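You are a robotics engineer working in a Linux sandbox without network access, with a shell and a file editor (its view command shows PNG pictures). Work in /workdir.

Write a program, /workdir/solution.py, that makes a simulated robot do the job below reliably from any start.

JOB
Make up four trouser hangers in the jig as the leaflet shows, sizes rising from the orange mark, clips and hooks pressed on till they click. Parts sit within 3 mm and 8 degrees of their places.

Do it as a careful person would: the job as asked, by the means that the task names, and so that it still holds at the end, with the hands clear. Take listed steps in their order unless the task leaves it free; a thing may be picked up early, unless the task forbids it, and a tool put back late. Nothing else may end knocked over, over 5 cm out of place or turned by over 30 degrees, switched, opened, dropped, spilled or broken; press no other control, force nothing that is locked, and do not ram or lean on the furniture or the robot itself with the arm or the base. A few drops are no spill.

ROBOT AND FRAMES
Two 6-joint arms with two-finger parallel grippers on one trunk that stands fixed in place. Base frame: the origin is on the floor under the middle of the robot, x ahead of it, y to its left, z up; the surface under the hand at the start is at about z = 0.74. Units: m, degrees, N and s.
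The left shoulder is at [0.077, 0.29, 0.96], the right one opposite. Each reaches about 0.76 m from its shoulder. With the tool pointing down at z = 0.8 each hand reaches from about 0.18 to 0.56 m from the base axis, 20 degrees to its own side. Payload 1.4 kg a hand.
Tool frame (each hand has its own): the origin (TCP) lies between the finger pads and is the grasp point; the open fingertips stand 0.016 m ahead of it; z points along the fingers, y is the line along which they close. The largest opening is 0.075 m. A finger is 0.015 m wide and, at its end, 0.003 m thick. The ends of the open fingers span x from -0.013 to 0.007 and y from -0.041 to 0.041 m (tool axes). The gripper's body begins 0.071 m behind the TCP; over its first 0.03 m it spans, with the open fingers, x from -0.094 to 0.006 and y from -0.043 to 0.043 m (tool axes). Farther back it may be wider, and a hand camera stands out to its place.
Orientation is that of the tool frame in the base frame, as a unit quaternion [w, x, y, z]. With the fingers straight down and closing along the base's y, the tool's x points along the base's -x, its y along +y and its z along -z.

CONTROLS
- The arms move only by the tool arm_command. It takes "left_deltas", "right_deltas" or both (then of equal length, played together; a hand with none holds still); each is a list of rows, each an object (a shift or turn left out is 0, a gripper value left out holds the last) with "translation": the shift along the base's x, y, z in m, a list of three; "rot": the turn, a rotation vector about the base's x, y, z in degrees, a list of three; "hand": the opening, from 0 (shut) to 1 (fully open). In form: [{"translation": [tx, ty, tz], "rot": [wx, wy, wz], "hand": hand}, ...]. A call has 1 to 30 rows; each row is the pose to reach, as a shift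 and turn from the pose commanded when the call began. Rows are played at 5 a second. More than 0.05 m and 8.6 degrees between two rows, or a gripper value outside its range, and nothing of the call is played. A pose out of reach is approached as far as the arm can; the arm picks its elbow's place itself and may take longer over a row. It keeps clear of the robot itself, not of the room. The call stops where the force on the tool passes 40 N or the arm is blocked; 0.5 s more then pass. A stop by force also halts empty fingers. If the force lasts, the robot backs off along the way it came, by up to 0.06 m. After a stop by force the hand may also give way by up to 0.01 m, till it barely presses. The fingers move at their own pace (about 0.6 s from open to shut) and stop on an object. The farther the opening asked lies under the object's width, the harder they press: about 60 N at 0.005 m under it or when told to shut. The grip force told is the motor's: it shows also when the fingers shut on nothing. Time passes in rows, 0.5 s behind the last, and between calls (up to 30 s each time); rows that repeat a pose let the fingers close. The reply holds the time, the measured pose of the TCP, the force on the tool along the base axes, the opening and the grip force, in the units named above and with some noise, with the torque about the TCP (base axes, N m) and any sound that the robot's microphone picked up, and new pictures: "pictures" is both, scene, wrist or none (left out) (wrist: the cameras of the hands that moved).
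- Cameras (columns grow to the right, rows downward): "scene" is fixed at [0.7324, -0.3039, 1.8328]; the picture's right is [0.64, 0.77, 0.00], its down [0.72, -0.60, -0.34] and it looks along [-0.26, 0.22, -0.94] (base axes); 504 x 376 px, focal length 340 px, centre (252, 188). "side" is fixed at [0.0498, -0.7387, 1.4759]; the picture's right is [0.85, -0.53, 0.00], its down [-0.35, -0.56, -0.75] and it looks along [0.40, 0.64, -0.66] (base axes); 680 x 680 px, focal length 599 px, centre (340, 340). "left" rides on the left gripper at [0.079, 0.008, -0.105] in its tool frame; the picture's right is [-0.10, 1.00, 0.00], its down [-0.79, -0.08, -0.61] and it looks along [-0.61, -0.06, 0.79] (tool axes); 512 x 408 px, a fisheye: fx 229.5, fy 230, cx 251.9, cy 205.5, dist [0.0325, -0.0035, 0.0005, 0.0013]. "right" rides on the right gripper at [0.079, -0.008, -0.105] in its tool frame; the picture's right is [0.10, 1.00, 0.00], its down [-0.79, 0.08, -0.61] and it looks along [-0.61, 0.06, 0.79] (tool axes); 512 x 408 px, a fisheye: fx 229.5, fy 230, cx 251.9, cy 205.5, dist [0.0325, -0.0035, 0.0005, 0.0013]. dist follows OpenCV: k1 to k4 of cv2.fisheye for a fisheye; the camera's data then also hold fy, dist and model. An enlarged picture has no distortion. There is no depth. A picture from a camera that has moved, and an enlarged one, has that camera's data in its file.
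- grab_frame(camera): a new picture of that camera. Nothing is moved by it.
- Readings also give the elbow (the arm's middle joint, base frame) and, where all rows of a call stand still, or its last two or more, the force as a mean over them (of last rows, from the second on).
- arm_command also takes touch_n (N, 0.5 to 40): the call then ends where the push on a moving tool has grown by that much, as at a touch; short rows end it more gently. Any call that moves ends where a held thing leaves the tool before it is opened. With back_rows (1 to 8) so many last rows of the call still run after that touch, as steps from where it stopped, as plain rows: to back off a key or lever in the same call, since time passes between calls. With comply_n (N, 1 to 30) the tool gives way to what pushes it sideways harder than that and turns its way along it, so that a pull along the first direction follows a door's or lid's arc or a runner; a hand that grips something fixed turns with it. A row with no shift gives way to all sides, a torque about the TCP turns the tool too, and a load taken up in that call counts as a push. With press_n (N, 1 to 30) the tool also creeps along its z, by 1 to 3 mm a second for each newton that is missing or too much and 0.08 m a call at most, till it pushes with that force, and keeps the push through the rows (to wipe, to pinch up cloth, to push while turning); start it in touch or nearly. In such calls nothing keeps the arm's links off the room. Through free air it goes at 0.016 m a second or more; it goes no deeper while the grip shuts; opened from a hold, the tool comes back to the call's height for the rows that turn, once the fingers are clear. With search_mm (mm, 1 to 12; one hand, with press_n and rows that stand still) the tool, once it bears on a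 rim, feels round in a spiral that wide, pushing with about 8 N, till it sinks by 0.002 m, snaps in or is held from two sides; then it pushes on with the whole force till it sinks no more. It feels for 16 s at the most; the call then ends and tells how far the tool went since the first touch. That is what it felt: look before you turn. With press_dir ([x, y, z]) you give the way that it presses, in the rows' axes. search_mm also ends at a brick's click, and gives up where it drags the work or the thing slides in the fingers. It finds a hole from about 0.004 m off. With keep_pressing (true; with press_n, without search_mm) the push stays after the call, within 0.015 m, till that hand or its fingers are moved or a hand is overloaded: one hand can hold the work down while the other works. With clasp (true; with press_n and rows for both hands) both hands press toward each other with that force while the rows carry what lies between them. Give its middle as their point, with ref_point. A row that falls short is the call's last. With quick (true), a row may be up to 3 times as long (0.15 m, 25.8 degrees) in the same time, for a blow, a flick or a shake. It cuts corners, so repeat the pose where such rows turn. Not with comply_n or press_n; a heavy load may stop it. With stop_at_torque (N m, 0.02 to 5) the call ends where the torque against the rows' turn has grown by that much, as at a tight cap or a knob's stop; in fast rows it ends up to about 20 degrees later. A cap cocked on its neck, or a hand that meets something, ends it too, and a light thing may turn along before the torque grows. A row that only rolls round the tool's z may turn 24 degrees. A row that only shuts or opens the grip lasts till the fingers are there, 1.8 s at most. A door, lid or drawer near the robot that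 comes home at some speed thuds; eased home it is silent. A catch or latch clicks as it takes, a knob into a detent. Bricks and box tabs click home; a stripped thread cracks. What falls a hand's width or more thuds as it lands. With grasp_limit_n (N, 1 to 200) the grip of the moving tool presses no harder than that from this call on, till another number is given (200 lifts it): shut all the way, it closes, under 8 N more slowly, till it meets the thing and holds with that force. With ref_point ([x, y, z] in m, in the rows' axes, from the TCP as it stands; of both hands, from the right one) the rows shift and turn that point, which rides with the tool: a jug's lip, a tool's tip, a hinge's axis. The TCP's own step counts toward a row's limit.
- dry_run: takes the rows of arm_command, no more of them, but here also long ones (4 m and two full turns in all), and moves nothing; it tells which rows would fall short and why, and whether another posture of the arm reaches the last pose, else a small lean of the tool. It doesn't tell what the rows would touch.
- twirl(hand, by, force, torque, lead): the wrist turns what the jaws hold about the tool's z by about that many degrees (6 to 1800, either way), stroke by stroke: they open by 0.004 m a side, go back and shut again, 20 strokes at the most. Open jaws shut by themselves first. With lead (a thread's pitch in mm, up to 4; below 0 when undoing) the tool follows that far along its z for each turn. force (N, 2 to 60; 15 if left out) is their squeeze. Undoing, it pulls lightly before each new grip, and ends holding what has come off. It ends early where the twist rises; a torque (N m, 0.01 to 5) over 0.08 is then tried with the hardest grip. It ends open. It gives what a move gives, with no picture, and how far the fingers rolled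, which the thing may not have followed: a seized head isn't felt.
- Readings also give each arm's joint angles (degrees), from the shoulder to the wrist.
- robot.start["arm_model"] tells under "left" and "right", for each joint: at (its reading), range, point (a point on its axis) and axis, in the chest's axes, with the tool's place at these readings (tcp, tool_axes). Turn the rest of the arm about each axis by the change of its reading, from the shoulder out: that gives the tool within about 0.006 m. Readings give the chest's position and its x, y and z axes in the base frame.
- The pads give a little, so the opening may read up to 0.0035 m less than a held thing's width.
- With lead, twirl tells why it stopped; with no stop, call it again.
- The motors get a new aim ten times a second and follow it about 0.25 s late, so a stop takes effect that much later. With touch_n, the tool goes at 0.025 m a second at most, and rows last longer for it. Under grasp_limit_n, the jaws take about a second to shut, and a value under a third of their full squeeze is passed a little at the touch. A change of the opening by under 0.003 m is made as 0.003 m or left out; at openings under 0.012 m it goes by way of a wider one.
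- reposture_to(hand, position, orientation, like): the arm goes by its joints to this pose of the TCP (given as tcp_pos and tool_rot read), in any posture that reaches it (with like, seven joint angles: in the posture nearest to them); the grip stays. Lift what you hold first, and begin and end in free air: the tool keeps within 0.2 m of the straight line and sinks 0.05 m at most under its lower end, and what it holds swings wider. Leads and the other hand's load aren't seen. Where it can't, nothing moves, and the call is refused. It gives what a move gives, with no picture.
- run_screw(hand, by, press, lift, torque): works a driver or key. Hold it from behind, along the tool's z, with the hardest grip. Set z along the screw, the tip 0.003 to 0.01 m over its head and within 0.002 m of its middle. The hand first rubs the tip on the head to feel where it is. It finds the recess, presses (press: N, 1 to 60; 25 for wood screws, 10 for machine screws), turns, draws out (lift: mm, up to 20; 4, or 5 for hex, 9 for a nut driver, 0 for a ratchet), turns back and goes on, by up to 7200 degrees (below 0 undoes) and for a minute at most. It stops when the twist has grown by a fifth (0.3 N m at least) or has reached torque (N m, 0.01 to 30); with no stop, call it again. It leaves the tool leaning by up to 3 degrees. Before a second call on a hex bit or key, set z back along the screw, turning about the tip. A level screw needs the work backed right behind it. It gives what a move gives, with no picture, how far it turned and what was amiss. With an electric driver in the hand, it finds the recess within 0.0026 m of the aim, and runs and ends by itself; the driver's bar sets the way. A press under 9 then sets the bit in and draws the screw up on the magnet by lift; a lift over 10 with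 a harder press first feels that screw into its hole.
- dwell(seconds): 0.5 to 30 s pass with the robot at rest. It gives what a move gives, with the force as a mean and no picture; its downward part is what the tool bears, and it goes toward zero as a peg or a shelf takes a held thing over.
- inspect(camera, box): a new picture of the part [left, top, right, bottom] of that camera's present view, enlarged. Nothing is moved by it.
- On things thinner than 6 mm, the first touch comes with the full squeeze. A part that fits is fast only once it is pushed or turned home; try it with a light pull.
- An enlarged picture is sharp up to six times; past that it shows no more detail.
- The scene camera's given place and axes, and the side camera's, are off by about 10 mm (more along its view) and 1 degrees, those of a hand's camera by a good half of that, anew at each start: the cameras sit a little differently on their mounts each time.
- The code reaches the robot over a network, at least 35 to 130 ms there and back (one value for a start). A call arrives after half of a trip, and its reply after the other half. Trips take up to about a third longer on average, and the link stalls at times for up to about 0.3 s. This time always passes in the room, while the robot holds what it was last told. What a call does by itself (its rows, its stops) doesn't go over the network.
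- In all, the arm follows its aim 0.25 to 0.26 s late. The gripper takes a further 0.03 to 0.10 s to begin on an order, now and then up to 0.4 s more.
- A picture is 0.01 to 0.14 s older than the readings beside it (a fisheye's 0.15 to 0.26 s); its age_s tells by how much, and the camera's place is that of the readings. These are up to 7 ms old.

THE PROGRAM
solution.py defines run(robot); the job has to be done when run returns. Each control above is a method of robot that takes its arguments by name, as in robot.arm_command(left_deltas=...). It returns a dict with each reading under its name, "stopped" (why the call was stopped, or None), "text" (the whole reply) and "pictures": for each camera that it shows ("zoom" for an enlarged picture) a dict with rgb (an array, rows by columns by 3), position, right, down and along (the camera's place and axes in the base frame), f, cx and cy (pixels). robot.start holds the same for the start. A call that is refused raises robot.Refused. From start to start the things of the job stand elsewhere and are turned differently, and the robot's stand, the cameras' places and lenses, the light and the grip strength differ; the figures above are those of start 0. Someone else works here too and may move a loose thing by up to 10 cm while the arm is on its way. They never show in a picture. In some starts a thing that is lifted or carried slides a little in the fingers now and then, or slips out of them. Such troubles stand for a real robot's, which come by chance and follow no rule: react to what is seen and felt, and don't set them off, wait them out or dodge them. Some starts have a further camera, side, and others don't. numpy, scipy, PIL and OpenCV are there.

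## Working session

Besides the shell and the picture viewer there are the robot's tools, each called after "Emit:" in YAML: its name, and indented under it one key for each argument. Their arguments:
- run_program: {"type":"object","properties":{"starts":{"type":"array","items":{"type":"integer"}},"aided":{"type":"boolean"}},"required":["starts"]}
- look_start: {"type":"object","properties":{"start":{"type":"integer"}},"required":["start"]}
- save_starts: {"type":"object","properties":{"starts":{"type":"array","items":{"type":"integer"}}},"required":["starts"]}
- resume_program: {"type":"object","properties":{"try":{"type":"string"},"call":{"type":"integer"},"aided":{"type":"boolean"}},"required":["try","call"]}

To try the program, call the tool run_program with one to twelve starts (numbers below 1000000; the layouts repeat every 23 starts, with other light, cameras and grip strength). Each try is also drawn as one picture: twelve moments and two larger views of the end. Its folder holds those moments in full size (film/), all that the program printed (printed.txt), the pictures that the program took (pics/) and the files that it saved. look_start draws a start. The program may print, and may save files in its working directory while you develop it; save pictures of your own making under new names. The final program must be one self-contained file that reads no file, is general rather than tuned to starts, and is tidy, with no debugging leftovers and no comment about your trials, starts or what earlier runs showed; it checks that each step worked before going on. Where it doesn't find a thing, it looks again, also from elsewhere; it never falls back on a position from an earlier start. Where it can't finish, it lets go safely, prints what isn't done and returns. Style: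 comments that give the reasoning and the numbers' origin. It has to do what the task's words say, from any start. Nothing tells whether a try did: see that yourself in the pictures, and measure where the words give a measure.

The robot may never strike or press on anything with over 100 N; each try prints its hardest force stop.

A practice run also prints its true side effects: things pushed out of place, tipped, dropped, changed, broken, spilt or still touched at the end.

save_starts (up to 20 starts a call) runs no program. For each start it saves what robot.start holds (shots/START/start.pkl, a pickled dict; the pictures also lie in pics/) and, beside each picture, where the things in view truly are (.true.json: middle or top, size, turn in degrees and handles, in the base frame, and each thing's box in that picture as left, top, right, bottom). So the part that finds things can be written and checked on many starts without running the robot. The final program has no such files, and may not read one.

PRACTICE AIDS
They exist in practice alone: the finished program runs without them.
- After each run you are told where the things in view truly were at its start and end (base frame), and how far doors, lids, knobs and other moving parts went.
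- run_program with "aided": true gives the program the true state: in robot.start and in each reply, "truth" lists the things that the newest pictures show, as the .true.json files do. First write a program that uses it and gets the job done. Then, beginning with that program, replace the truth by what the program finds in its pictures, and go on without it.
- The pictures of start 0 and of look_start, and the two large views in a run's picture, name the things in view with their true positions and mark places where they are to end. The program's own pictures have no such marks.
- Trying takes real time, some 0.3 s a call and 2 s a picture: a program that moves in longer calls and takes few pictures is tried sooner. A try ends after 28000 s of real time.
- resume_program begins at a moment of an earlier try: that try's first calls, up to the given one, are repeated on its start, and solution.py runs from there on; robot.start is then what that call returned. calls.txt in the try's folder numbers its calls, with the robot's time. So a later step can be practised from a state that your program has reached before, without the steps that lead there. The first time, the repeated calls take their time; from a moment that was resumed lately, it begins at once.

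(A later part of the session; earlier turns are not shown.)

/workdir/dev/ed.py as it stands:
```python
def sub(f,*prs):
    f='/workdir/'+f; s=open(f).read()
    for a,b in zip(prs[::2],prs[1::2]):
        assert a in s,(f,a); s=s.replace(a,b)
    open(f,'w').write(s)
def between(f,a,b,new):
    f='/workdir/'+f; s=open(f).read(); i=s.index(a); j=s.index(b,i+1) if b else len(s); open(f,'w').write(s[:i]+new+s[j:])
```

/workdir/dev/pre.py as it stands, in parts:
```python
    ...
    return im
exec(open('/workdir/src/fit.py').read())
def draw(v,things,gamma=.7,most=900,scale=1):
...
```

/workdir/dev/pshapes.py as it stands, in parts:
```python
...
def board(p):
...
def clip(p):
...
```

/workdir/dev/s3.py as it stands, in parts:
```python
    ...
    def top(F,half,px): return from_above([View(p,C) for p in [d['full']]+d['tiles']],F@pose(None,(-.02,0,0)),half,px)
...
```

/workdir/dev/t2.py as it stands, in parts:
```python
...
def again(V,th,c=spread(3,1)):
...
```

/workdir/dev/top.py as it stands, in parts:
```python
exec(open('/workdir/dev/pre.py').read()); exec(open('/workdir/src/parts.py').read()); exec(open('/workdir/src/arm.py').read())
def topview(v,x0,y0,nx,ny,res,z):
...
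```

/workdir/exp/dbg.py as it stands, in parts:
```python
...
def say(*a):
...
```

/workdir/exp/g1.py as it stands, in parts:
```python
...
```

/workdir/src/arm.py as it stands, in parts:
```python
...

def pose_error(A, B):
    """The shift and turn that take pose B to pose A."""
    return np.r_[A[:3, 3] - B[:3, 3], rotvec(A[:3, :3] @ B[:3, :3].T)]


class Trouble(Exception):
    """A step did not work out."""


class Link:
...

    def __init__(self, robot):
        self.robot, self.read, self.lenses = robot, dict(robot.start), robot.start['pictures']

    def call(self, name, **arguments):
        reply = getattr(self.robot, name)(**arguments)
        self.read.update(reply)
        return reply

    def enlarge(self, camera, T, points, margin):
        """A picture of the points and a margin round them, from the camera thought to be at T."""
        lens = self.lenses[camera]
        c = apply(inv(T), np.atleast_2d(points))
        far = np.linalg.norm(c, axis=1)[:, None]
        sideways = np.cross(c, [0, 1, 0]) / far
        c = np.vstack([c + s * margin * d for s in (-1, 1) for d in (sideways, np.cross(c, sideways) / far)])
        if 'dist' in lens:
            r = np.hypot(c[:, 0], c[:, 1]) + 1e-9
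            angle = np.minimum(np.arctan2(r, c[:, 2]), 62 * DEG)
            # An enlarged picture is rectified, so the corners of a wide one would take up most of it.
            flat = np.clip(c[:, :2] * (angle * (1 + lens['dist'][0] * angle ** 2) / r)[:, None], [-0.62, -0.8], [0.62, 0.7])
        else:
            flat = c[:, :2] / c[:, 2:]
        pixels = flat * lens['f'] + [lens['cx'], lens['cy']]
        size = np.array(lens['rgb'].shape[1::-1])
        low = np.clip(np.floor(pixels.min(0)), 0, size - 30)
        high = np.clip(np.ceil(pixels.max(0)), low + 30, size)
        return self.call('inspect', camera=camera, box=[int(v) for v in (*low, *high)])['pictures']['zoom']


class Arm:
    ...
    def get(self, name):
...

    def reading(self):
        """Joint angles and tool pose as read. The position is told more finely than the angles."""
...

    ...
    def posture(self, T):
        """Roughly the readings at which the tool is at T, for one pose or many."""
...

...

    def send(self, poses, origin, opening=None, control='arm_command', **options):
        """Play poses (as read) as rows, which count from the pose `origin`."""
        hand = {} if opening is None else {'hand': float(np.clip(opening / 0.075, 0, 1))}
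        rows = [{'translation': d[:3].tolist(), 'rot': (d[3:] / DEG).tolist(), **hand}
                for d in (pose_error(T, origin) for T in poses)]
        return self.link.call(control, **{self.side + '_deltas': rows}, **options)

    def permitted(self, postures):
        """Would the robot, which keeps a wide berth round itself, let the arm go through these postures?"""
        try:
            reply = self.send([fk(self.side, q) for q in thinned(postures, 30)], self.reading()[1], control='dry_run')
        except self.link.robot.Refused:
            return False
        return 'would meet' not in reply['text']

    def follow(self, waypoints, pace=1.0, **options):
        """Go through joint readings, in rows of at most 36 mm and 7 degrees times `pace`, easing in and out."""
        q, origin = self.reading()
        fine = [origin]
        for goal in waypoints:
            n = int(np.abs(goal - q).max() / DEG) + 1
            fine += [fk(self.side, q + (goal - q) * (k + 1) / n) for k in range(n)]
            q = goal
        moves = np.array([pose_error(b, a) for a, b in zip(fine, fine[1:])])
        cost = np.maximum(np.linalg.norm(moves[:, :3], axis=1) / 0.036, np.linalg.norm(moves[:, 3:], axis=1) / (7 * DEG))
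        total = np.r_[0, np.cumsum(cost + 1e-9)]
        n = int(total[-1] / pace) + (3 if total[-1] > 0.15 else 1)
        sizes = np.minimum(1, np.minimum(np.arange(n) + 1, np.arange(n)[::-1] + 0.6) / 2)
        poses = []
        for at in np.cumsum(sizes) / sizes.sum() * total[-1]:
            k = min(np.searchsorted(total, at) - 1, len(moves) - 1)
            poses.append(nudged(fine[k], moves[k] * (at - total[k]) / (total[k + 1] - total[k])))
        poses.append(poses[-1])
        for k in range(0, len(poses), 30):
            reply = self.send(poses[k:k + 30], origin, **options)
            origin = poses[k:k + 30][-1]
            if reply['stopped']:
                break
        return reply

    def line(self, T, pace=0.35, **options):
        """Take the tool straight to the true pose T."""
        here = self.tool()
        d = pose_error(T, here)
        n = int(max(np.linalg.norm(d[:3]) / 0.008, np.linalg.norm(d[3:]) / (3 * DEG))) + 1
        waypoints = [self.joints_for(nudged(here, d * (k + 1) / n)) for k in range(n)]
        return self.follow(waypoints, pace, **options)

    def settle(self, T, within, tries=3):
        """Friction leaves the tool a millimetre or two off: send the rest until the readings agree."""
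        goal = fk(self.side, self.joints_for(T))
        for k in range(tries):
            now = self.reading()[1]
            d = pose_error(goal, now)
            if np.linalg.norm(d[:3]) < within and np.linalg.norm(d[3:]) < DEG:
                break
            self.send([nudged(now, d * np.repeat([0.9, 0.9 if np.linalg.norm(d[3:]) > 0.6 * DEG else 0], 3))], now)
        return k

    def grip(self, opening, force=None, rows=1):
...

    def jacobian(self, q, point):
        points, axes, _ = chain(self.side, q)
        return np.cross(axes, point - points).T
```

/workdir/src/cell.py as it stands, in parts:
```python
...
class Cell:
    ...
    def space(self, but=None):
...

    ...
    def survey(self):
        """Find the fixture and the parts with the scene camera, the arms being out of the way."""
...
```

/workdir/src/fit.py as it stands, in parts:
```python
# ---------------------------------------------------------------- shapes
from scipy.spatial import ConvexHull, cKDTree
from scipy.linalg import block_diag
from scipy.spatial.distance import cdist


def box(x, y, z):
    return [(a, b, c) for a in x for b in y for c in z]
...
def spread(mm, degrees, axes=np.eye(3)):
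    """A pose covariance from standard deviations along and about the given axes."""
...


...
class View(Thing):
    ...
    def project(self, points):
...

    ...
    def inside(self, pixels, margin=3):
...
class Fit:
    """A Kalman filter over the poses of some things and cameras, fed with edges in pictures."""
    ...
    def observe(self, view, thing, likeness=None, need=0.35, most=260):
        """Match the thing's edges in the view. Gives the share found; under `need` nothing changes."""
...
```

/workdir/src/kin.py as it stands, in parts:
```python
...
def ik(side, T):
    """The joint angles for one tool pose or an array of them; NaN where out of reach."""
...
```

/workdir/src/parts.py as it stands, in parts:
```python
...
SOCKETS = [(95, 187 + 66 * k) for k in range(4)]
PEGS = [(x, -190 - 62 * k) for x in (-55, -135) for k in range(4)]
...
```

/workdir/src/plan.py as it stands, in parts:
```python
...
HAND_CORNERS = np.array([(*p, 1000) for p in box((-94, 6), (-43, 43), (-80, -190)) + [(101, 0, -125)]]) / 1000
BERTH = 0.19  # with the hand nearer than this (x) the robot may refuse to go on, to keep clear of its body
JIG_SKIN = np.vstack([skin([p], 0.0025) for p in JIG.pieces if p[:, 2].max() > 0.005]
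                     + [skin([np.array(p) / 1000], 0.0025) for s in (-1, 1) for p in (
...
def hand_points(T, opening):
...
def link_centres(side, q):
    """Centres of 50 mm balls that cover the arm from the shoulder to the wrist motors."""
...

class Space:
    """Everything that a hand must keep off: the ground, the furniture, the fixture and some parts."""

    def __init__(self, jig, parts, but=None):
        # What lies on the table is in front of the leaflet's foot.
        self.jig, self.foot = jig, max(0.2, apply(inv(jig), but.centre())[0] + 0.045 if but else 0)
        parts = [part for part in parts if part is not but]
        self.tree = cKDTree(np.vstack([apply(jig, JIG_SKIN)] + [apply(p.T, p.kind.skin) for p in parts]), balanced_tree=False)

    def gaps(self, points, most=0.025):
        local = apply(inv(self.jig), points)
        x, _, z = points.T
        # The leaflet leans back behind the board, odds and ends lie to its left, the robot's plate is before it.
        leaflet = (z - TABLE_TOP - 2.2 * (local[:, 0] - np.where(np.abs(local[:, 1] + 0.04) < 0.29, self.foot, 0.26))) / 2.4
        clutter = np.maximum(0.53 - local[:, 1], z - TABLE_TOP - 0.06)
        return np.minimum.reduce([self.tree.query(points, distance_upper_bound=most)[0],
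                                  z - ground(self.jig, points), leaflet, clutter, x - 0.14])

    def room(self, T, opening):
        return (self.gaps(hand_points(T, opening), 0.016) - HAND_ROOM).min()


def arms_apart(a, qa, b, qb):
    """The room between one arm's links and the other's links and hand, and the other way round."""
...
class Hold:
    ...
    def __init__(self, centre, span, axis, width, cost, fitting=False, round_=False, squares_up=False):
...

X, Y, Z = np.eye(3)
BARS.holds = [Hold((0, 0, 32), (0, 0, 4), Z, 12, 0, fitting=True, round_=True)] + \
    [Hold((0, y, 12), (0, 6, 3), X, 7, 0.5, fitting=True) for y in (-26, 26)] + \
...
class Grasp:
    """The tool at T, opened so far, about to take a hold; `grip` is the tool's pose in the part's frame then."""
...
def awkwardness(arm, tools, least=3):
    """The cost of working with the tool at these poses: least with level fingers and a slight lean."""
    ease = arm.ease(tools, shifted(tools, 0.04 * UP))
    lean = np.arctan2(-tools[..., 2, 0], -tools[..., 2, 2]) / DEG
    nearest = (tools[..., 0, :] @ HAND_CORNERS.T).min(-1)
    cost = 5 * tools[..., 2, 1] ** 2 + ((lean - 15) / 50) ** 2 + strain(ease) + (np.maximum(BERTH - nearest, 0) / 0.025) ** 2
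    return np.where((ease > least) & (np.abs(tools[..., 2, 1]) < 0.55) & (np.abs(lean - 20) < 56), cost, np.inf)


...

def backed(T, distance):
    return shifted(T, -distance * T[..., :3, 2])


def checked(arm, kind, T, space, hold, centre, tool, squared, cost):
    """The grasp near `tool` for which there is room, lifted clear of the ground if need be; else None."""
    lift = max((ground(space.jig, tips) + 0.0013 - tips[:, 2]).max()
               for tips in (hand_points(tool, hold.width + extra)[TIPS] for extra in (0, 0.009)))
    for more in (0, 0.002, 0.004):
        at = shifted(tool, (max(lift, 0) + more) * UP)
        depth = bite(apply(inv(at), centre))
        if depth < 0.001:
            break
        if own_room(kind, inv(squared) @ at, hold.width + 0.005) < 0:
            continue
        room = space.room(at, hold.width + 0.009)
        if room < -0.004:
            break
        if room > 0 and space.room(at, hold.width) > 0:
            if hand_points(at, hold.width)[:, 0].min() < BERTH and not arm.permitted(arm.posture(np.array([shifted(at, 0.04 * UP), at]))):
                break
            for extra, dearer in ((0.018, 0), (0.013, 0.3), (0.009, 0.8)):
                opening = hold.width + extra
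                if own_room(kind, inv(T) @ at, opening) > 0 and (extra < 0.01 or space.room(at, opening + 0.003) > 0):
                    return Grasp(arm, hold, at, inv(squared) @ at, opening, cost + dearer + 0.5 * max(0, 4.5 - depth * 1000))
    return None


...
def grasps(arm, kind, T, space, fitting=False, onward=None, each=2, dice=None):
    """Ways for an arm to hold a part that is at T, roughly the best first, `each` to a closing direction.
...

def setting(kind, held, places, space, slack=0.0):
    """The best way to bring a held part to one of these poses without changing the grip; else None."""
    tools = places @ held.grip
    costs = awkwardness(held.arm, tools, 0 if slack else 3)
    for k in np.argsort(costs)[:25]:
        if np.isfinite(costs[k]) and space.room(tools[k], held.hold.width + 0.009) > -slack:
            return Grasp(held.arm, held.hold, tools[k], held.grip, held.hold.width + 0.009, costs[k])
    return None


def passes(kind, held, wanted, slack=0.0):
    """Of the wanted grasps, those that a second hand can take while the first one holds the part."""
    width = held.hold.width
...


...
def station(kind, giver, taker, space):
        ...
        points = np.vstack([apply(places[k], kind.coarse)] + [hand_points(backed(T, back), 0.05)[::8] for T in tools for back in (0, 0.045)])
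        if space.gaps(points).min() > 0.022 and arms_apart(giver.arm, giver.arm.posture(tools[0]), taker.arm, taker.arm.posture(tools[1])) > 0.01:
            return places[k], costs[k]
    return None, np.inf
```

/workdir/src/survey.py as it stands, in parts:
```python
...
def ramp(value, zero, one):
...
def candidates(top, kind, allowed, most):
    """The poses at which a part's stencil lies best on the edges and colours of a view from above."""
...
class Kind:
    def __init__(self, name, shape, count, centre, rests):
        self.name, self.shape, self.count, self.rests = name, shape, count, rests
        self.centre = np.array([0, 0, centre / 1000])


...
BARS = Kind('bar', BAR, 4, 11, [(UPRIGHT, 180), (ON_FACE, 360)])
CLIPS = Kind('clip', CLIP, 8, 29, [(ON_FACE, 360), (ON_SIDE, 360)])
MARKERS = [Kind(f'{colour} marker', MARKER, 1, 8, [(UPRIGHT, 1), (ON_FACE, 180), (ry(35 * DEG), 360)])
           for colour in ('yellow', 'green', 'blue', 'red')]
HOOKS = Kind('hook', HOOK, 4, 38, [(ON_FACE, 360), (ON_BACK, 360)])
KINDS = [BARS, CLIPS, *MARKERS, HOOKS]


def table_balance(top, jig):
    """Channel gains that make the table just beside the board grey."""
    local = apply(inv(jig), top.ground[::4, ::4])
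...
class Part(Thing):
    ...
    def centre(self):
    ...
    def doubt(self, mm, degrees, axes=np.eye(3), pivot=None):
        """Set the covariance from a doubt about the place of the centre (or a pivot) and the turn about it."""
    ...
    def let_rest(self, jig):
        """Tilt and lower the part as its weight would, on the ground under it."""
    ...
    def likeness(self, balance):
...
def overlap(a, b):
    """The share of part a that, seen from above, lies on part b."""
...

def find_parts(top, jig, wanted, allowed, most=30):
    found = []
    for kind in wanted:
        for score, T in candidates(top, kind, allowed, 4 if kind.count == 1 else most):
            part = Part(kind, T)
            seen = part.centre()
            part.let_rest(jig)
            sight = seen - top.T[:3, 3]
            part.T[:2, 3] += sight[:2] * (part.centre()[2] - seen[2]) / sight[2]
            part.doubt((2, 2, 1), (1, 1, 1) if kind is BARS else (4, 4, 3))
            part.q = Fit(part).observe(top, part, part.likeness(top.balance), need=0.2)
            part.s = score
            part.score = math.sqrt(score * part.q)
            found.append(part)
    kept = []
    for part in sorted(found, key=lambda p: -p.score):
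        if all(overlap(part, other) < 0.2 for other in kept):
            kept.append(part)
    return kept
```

View /workdir/view/a.png

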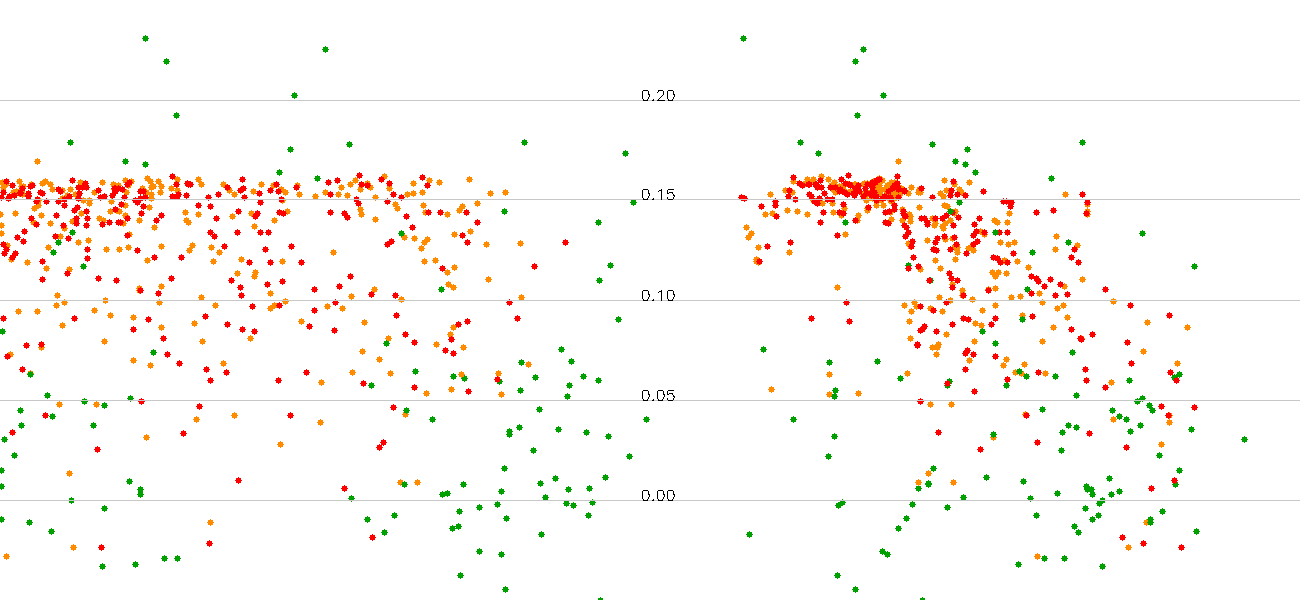

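```bash
cd /workdir && cat > dev/g2.py <<'E'
__name__='x'; exec(open('/workdir/dev/g1.py').read())
def plate(P,z0=.79,z1=.87): return np.linalg.norm(np.maximum(np.c_[P[:,0]-.15,np.abs(P[:,1])-.48,np.maximum(P[:,2]-z1,z0-P[:,2])],0),axis=1)
out=[]
for r,side,Ts,k,hit in D:
    if hit and k>0:
        P=hand_points(Ts[k-1],.035); q=ik(side,Ts[k-1]); B=link_centres(side,q)
        foot=np.hypot(np.hypot(P[:,0]-.06,np.abs(P[:,1])-.3),np.maximum(P[:,2]-.96,0)).min()
        out.append((plate(P).min(),foot,np.hypot(np.maximum(P[:,0],0),P[:,1]).min(),cdist(B[:5],P).min(),plate(B[8:]).min(),*Ts[k-1][:3,3]))
o=np.array(out)*1000; print(np.percentile(o[:,0],[5,25,50,60,70,80,90]))
rest=o[o[:,0]>21]; print(len(rest)); print(np.percentile(rest[:,1],[5,25,40,50,60,75]),np.percentile(rest[:,2],[5,15,25,40,50]),np.percentile(rest[:,3],[5,15,25,40,50]))
rest=rest[(rest[:,1]>85)&(rest[:,2]>80)&(rest[:,3]>65)]; print(len(rest)); print(rest[:22].round())
E
python3 dev/g2.py
```

```text
[ 0.    6.52 12.09 14.03 15.48 17.15 46.52]
60
[58.06 63.83 66.91 69.01 70.69 83.33] [ 67.6  185.27 195.68 217.72 243.38] [41.36 55.7  59.55 64.87 68.37]
7
[[  41.  186.  236.  269.   80.  360. -114.  760.]
 [  28.  188.  180.  177.   45.  224.    7.  760.]
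 [  48.  255.  204.  240.  116.  360.  -45.  800.]
 [  36.  274.  188.  274.   67.  360.   37.  760.]
 [  49.  198.  240.  197.  167.  360. -176.  860.]
 [  48.  163.  428.  174.  131.  360. -420.  800.]
 [  36.  235.  199.  215.   54.  360.  -83.  760.]]
```

```bash
cd /workdir && cp -r src src_ctx2 && cat > src/kin.py <<'E'
"""Makes up four trouser hangers in the jig, in the leaflet's order: bars, left clips, right clips, size markers, hooks.

The arms' readings are some millimetres and degrees off, while a hook's pin has half a millimetre of play. So the
program knows the shapes of the jig, the parts and its own fingers, and fits their edges to pictures: first to
calibrate each arm against the jig, then to see each part where it lies, in the fingers and in its seat.
A small planner chooses the grasps. A part that lies the wrong way goes from hand to hand, or is laid down anew.

Lengths are in metres and angles in radians, unless a name or a comment says mm or degrees. Poses are 4 x 4 matrices.
"""
import itertools
import math

import cv2
import numpy as np
from scipy.linalg import block_diag
from scipy.spatial import ConvexHull, cKDTree
from scipy.spatial.distance import cdist
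from scipy.spatial.transform import Rotation

# ---------------------------------------------------------------- poses
DEG = math.pi / 180
X, Y, Z = np.eye(3)
UP = Z
DOWN = np.diag([-1.0, 1, -1])  # the tool's axes with the fingers straight down


def unit(v):
    return np.asarray(v) / (np.linalg.norm(v) + 1e-12)


def rot(v):
    return cv2.Rodrigues(np.asarray(v, float))[0]


def rx(a):
    c, s = math.cos(a), math.sin(a)
    return np.array([[1, 0, 0], [0, c, -s], [0, s, c]])


def ry(a):
    c, s = math.cos(a), math.sin(a)
    return np.array([[c, 0, s], [0, 1, 0], [-s, 0, c]])


def rz(a):
    c, s = math.cos(a), math.sin(a)
    return np.array([[c, -s, 0], [s, c, 0], [0, 0, 1]])


def pose(R=None, p=(0, 0, 0)):
    T = np.eye(4)
    if R is not None:
        T[:3, :3] = R
    T[:3, 3] = p
    return T


def inv(T):
    return pose(T[:3, :3].T, -T[:3, :3].T @ T[:3, 3])


def apply(T, points):
    return np.asarray(points) @ T[:3, :3].T + T[:3, 3]


def shifted(T, by):
    T = T.copy()
    T[..., :3, 3] += by
    return T


def backed(T, distance):
    """A tool pose drawn back along its fingers."""
    return shifted(T, -distance * T[..., :3, 2])


def turned(T, R, about):
    return pose(R, about - R @ about) @ T


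def nudged(T, d):
    """T shifted by d[:3] and turned on the spot by d[3:]."""
    return pose(rot(d[3:]) @ T[:3, :3], T[:3, 3] + d[:3])


def pose_error(A, B):
    """The nudge that takes pose B to pose A."""
    return np.r_[A[:3, 3] - B[:3, 3], Rotation.from_matrix(A[:3, :3] @ B[:3, :3].T).as_rotvec()]


def nearest(poses, T):
    return min(poses, key=lambda other: np.linalg.norm(other - T))


# ---------------------------------------------------------------- the arms' geometry
# The links' lengths and the joints' ranges (less two degrees) are those of robot.start['arm_model'].
BASE = {'left': np.array([0.06, 0.3, 0.96]), 'right': np.array([0.06, -0.3, 0.96])}
LOW = np.array([-140, -88, 17, -88, -88, -118]) * DEG
HIGH = np.array([140, 118, 175, 88, 88, 118]) * DEG


def joints_of(side, angles):
    """The six true joints among the seven that are read, counted alike for both arms."""
    s = -1 if side == 'left' else 1
    return np.array([s * angles[0], angles[1], angles[3], angles[4], s * (angles[5] - 90), s * angles[6]]) * DEG


def chain(side, q):
    """A point on each joint's axis, the axes, and the tool's pose."""
    R1 = rz(q[0])
    p2 = BASE[side] + R1 @ [0.02, 0, 0]
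    p3 = p2 + R1 @ ry(q[1]) @ [0, 0, 0.264]
    p4 = p3 + R1 @ ry(q[1] + q[2]) @ [-0.06, 0, 0.245]
    R4 = R1 @ ry(q[1] + q[2] + q[3])
    p5 = p4 + R4 @ [0, 0, 0.074]
    R = R4 @ rx(q[4]) @ rz(q[5])
    return (np.array([BASE[side], p2, p3, p4, p5, p5]),
            np.array([R1[:, 2], R1[:, 1], R1[:, 1], R1[:, 1], R4[:, 0], R[:, 2]]),
            pose(R, p5 + R @ [0.044, 0, 0.1663]))


def fk(side, q):
    return chain(side, q)[2]


def ik(side, T):
    """The joint angles for one tool pose or an array of them; NaN where out of reach."""
    R = T[..., :3, :3]
    w = T[..., :3, 3] - R @ [0.044, 0, 0.1663] - BASE[side]
    head = np.arctan2(w[..., 1], w[..., 0])
    c, s = np.cos(head)[..., None], np.sin(head)[..., None]
    ahead, aside = c * R[..., 0, :] + s * R[..., 1, :], c * R[..., 1, :] - s * R[..., 0, :]
    pitch = np.arctan2(ahead[..., 2], R[..., 2, 2]) % (2 * math.pi)
    r = np.hypot(w[..., 0], w[..., 1]) - 0.02 - 0.074 * np.sin(pitch)
    z = w[..., 2] - 0.074 * np.cos(pitch)
    upper, fore = 0.264, math.hypot(0.06, 0.245)
    bend = (r * r + z * z - upper ** 2 - fore ** 2) / (2 * upper * fore)
    bend = np.arccos(np.where(np.abs(bend) <= 1, bend, np.nan))
    shoulder = np.arctan2(r, z) - np.arctan2(fore * np.sin(bend), upper + fore * np.cos(bend))
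    elbow = bend + math.atan2(0.06, 0.245)
    return np.stack([head, shoulder, elbow, pitch - shoulder - elbow, np.arcsin(np.clip(-aside[..., 2], -1, 1)),
                     np.arctan2(aside[..., 0], aside[..., 1])], -1)


def jacobian(side, q, point):
    points, axes, _ = chain(side, q)
    return np.cross(axes, point - points).T


def leeway(q):
    """How far postures are from the nearest joint limit, in degrees. A nearly straight elbow counts a quarter."""
    return np.nan_to_num(np.minimum((q - LOW) * [1, 1, 0.25, 1, 1, 1], HIGH - q).min(-1) / DEG, nan=-90)

E
python3 - <<'E'
exec(open('/workdir/dev/ed.py').read())
sub('src/fit.py',"""from scipy.spatial import ConvexHull, cKDTree
from scipy.linalg import block_diag
from scipy.spatial.distance import cdist


""","")
# ---- arm.py
between('src/arm.py','def pose_error','class Trouble','')
between('src/arm.py','    def __init__(self, robot):','    def enlarge','''    def __init__(self, robot):
        self.robot, self.read, self.lenses = robot, dict(robot.start), robot.start['pictures']
        self.clicks = 0

    def call(self, name, **arguments):
        try:
            reply = getattr(self.robot, name)(**arguments)
        except self.robot.Refused as refusal:
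            raise Trouble(f'the robot refused a call ({refusal})') from None
        self.read.update(reply)
        self.clicks += any(line.startswith('heard') and ('snap' in line or 'click' in line) for line in reply['text'].split('\\n'))
        return reply

''')
between('src/arm.py','    def permitted','    def follow','')
sub('src/arm.py',"opening=None, control='arm_command', **options","opening=None, **options","self.link.call(control,","self.link.call('arm_command',",
"""            reply = self.send(poses[k:k + 30], origin, **options)
            origin = poses[k:k + 30][-1]
            if reply['stopped']:
                break
        return reply
""","""            stopped = self.send(poses[k:k + 30], origin, **options)['stopped']
            origin = poses[k:k + 30][-1]
            if stopped:
                raise Trouble(f'the {self.side} arm was stopped ({stopped})')
""","        return self.follow(waypoints, pace, **options)","        self.follow(waypoints, pace, **options)",
"        for k in range(tries):\n            now","        for _ in range(tries):\n            now","        return k\n","",
"""
    def jacobian(self, q, point):
        points, axes, _ = chain(self.side, q)
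        return np.cross(axes, point - points).T
""",'''
    def press(self, point):
        """Push straight down with a point of the tool's frame, ever harder, until something clicks.

        The wrist is so soft that a lower aim alone would swing the fingers sideways. So each joint is sent just as
        far ahead as its spring will give under the force. Play in the joints takes up a third of that again.
        """
        q, origin = self.reading()
        give = jacobian(self.side, q, apply(origin, point)).T @ -UP / self.STIFFNESS
        clicks, aims = self.link.clicks, [origin]
        # The stiffest fit takes about 25 N, and at 40 N the robot stops by itself.
        while self.link.clicks == clicks and len(aims) < 15 and self.get('wrist_force')[2] < 33:
            aims.append(fk(self.side, q + 4 * len(aims) * give))
            if self.send([aims[-1]] * 2, aims[-2])['stopped']:
                return
            say('press', 4 * len(aims) - 4, (apply(self.reading()[1], point) - apply(origin, point)) * 1000, self.get('wrist_force'))  #D
        self.send(aims[::-1], aims[-1])

''')
# ---- plan.py
between('src/plan.py','BERTH = ','JIG_SKIN','')
sub('src/plan.py',"X, Y, Z = np.eye(3)\n","",'''def backed(T, distance):
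    return shifted(T, -distance * T[..., :3, 2])


''','',
"class Space:",'''def from_plate(points):
    """Distances from the plate that the arms stand on."""
    x, y, z = points.T
    return np.linalg.norm(np.maximum([x - 0.15, np.abs(y) - 0.48, np.abs(z - 0.83) - 0.04], 0), axis=0)


def berth(side, q):
    """How much nearer the robot would let the hand come to its plate, feet, mast and upper arm, as dry_run tells."""
    joints, _, T = chain(side, q)
    points = hand_points(T, 0.035)
    x, y, z = points.T
    return min(from_plate(points).min() - 0.016, np.hypot(np.hypot(x - 0.06, np.abs(y) - 0.3), np.maximum(z - 0.96, 0)).min() - 0.074,
               np.hypot(np.maximum(x, 0), y).min() - 0.078, cdist(np.linspace(joints[1], joints[2], 6), points[::3]).min() - 0.062)


class Space:''',
"        x, _, z = points.T\n        # The leaflet leans back behind the board, odds and ends lie to its left, the robot's plate is before it.",
"        z = points[:, 2]\n        # The leaflet leans back behind the board, and odds and ends lie to its left.",
"leaflet, clutter, x - 0.14])","leaflet, clutter, from_plate(points) - 0.002])",
"    nearest = (tools[..., 0, :] @ HAND_CORNERS.T).min(-1)\n","    from_body = (tools[..., 0, :] @ HAND_CORNERS.T).min(-1) - 0.15\n",
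"(np.maximum(BERTH - nearest, 0) / 0.025) ** 2","ramp(from_body, 0.04, 0)",
"            if hand_points(at, hold.width)[:, 0].min() < BERTH and not arm.permitted(arm.posture(np.array([shifted(at, 0.04 * UP), at]))):\n                break\n",
"            if not all(berth(arm.side, arm.posture(shifted(at, up * UP))) > 0 for up in (0, 0.03)):\n                break\n")
between('src/plan.py','def setting','def passes','''def setting(kind, held, places, space, slack=0.0):
    """The best way to lower a held part into one of these poses without changing the grip; else None."""
    arm, tools, width = held.arm, places @ held.grip, held.hold.width
    costs = awkwardness(arm, tools, 0 if slack else 3)
    for k in np.argsort(costs)[:25]:
        if np.isfinite(costs[k]) and space.room(tools[k], width + 0.009) > -slack and berth(arm.side, arm.posture(tools[k])) > -slack \\
                and all(space.room(shifted(tools[k], up * UP), width) > -slack for up in (0.008, 0.016, 0.025)):
            return Grasp(arm, held.hold, tools[k], held.grip, width + 0.009, costs[k])
    return None


''')
sub('src/plan.py',"""        if space.gaps(points).min() > 0.022 and arms_apart(giver.arm, giver.arm.posture(tools[0]), taker.arm, taker.arm.posture(tools[1])) > 0.01:
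""","""        if space.gaps(points).min() > 0.022 and arms_apart(giver.arm, giver.arm.posture(tools[0]), taker.arm, taker.arm.posture(tools[1])) > 0.01 \\
                and all(berth(g.arm.side, g.arm.posture(backed(T, back))) > 0.008 for g, T in zip((giver, taker), tools) for back in (0, 0.045)):
""")
# ---- survey.py
sub('src/survey.py',"        self.centre = np.array([0, 0, centre / 1000])\n","        self.centre, self.stands = np.array([0, 0, centre / 1000]), []\n",
"KINDS = [BARS, CLIPS, *MARKERS, HOOKS]\n","""KINDS = [BARS, CLIPS, *MARKERS, HOOKS]
# Clips and hooks may also stand in their holders on the board.
CLIPS.stands = [pose(None, (x, y, 0)) for x, y in PEGS]
HOOKS.stands = [pose(rz(yaw * DEG), (x, y, 0.002)) for x, y in SOCKETS for yaw in range(0, 360, 30)]
""")
between('src/survey.py','def find_parts',None,'''def find_parts(top, jig, wanted, allowed, most=30):
    """The parts of the wanted kinds that a view from above may show, the likeliest first."""
    found = []
    for kind in wanted:
        for score, T in candidates(top, kind, allowed, 4 if kind.count == 1 else most):
            part = Part(kind, T)
            seen = part.centre()
            part.let_rest(jig)
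            sight = seen - top.T[:3, 3]
            part.T[:2, 3] += sight[:2] * (part.centre()[2] - seen[2]) / sight[2]
            part.doubt((2, 2, 1), (1, 1, 1) if kind is BARS else (4, 4, 3))
            part.score = math.sqrt(score * Fit(part).observe(top, part, part.likeness(top.balance), need=0.2))
            found.append(part)
        for T in kind.stands:
            part = Part(kind, jig @ T, spread((2, 2, 1), (1.5, 1.5, 10)))
            if top.inside(top.project(apply(part.T, kind.shape.corners))).all():
                part.score = 0.85 * Fit(part).observe(top, part, part.likeness(top.balance), need=0.2)
                found.append(part)
    kept = []
    for part in sorted(found, key=lambda p: -p.score):
        if all(overlap(part, other) < 0.2 for other in kept):
            kept.append(part)
    return kept

''')
E
cat dev/s5.py; cat dev/s3.py | head -20
```

```text
__name__='x'; exec(open('/workdir/dev/s4.py').read())
for s in eval(sys.argv[1]):
    v,J=gettop(s); t0=time.time(); o=str(s); F=find_parts(v,J,KINDS,v.covered); keep=[]
    for k in KINDS:
        c=[p for p in F if p.kind is k]; keep+=c[:k.count]; o+=' '+k.name[:2]+' '+'|'.join('%d(%d)'%(100*p.score,100*p.q) for p in c[k.count-1:k.count+1])
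    print(o,round(time.time()-t0))
    im=draw(v,[])
    for p in keep:
        for u in v.project(v.edges(p,200)[0]): cv2.circle(im,(int(u[0]+.5),int(u[1]+.5)),1,(255,0,255),-1)
    cv2.imwrite(f'/workdir/view/d{s}.png',im[::-1,::-1]); pickle.dump((J,[(p.kind.name,p.T) for p in keep]),open(f'/workdir/dev/found{s}.pkl','wb'))
exec(open('/workdir/dev/lib.py').read())
D=pickle.load(open('/workdir/dev/survey.pkl','rb')); R={}
for s,d in D.items():
    C=camera_pose(d['full']); J0=spot_jig(View(d['full'],C))[0]
    def top(F,half,px): return from_above([View(p,C) for p in [d['full']]+d['tiles']],F@pose(None,(-.02,0,0)),half,px)
    v=top(J0,(.22,.47),.001); ray=J0[:3,3]-C[:3,3]; ray=np.r_[ray,0,0,0]*.015
    J=Thing(JIG,J0,spread((3,4,1),1.3)+np.outer(ray,ray)); q=Fit(J).observe(v,J,most=600)
    J.cov=spread(1,.2);q2=Fit(J).observe(v,J,most=900)
    L=levelled(pose(J.T[:3,:3],J0[:3,3]),BOARD_TOP); C=L@inv(J.T)@C; print(s,round(q,2),round(q2,2),end='; '); R[s]=dict(J=L,C=C)
pickle.dump(R,open('/workdir/dev/frames.pkl','wb'))
```

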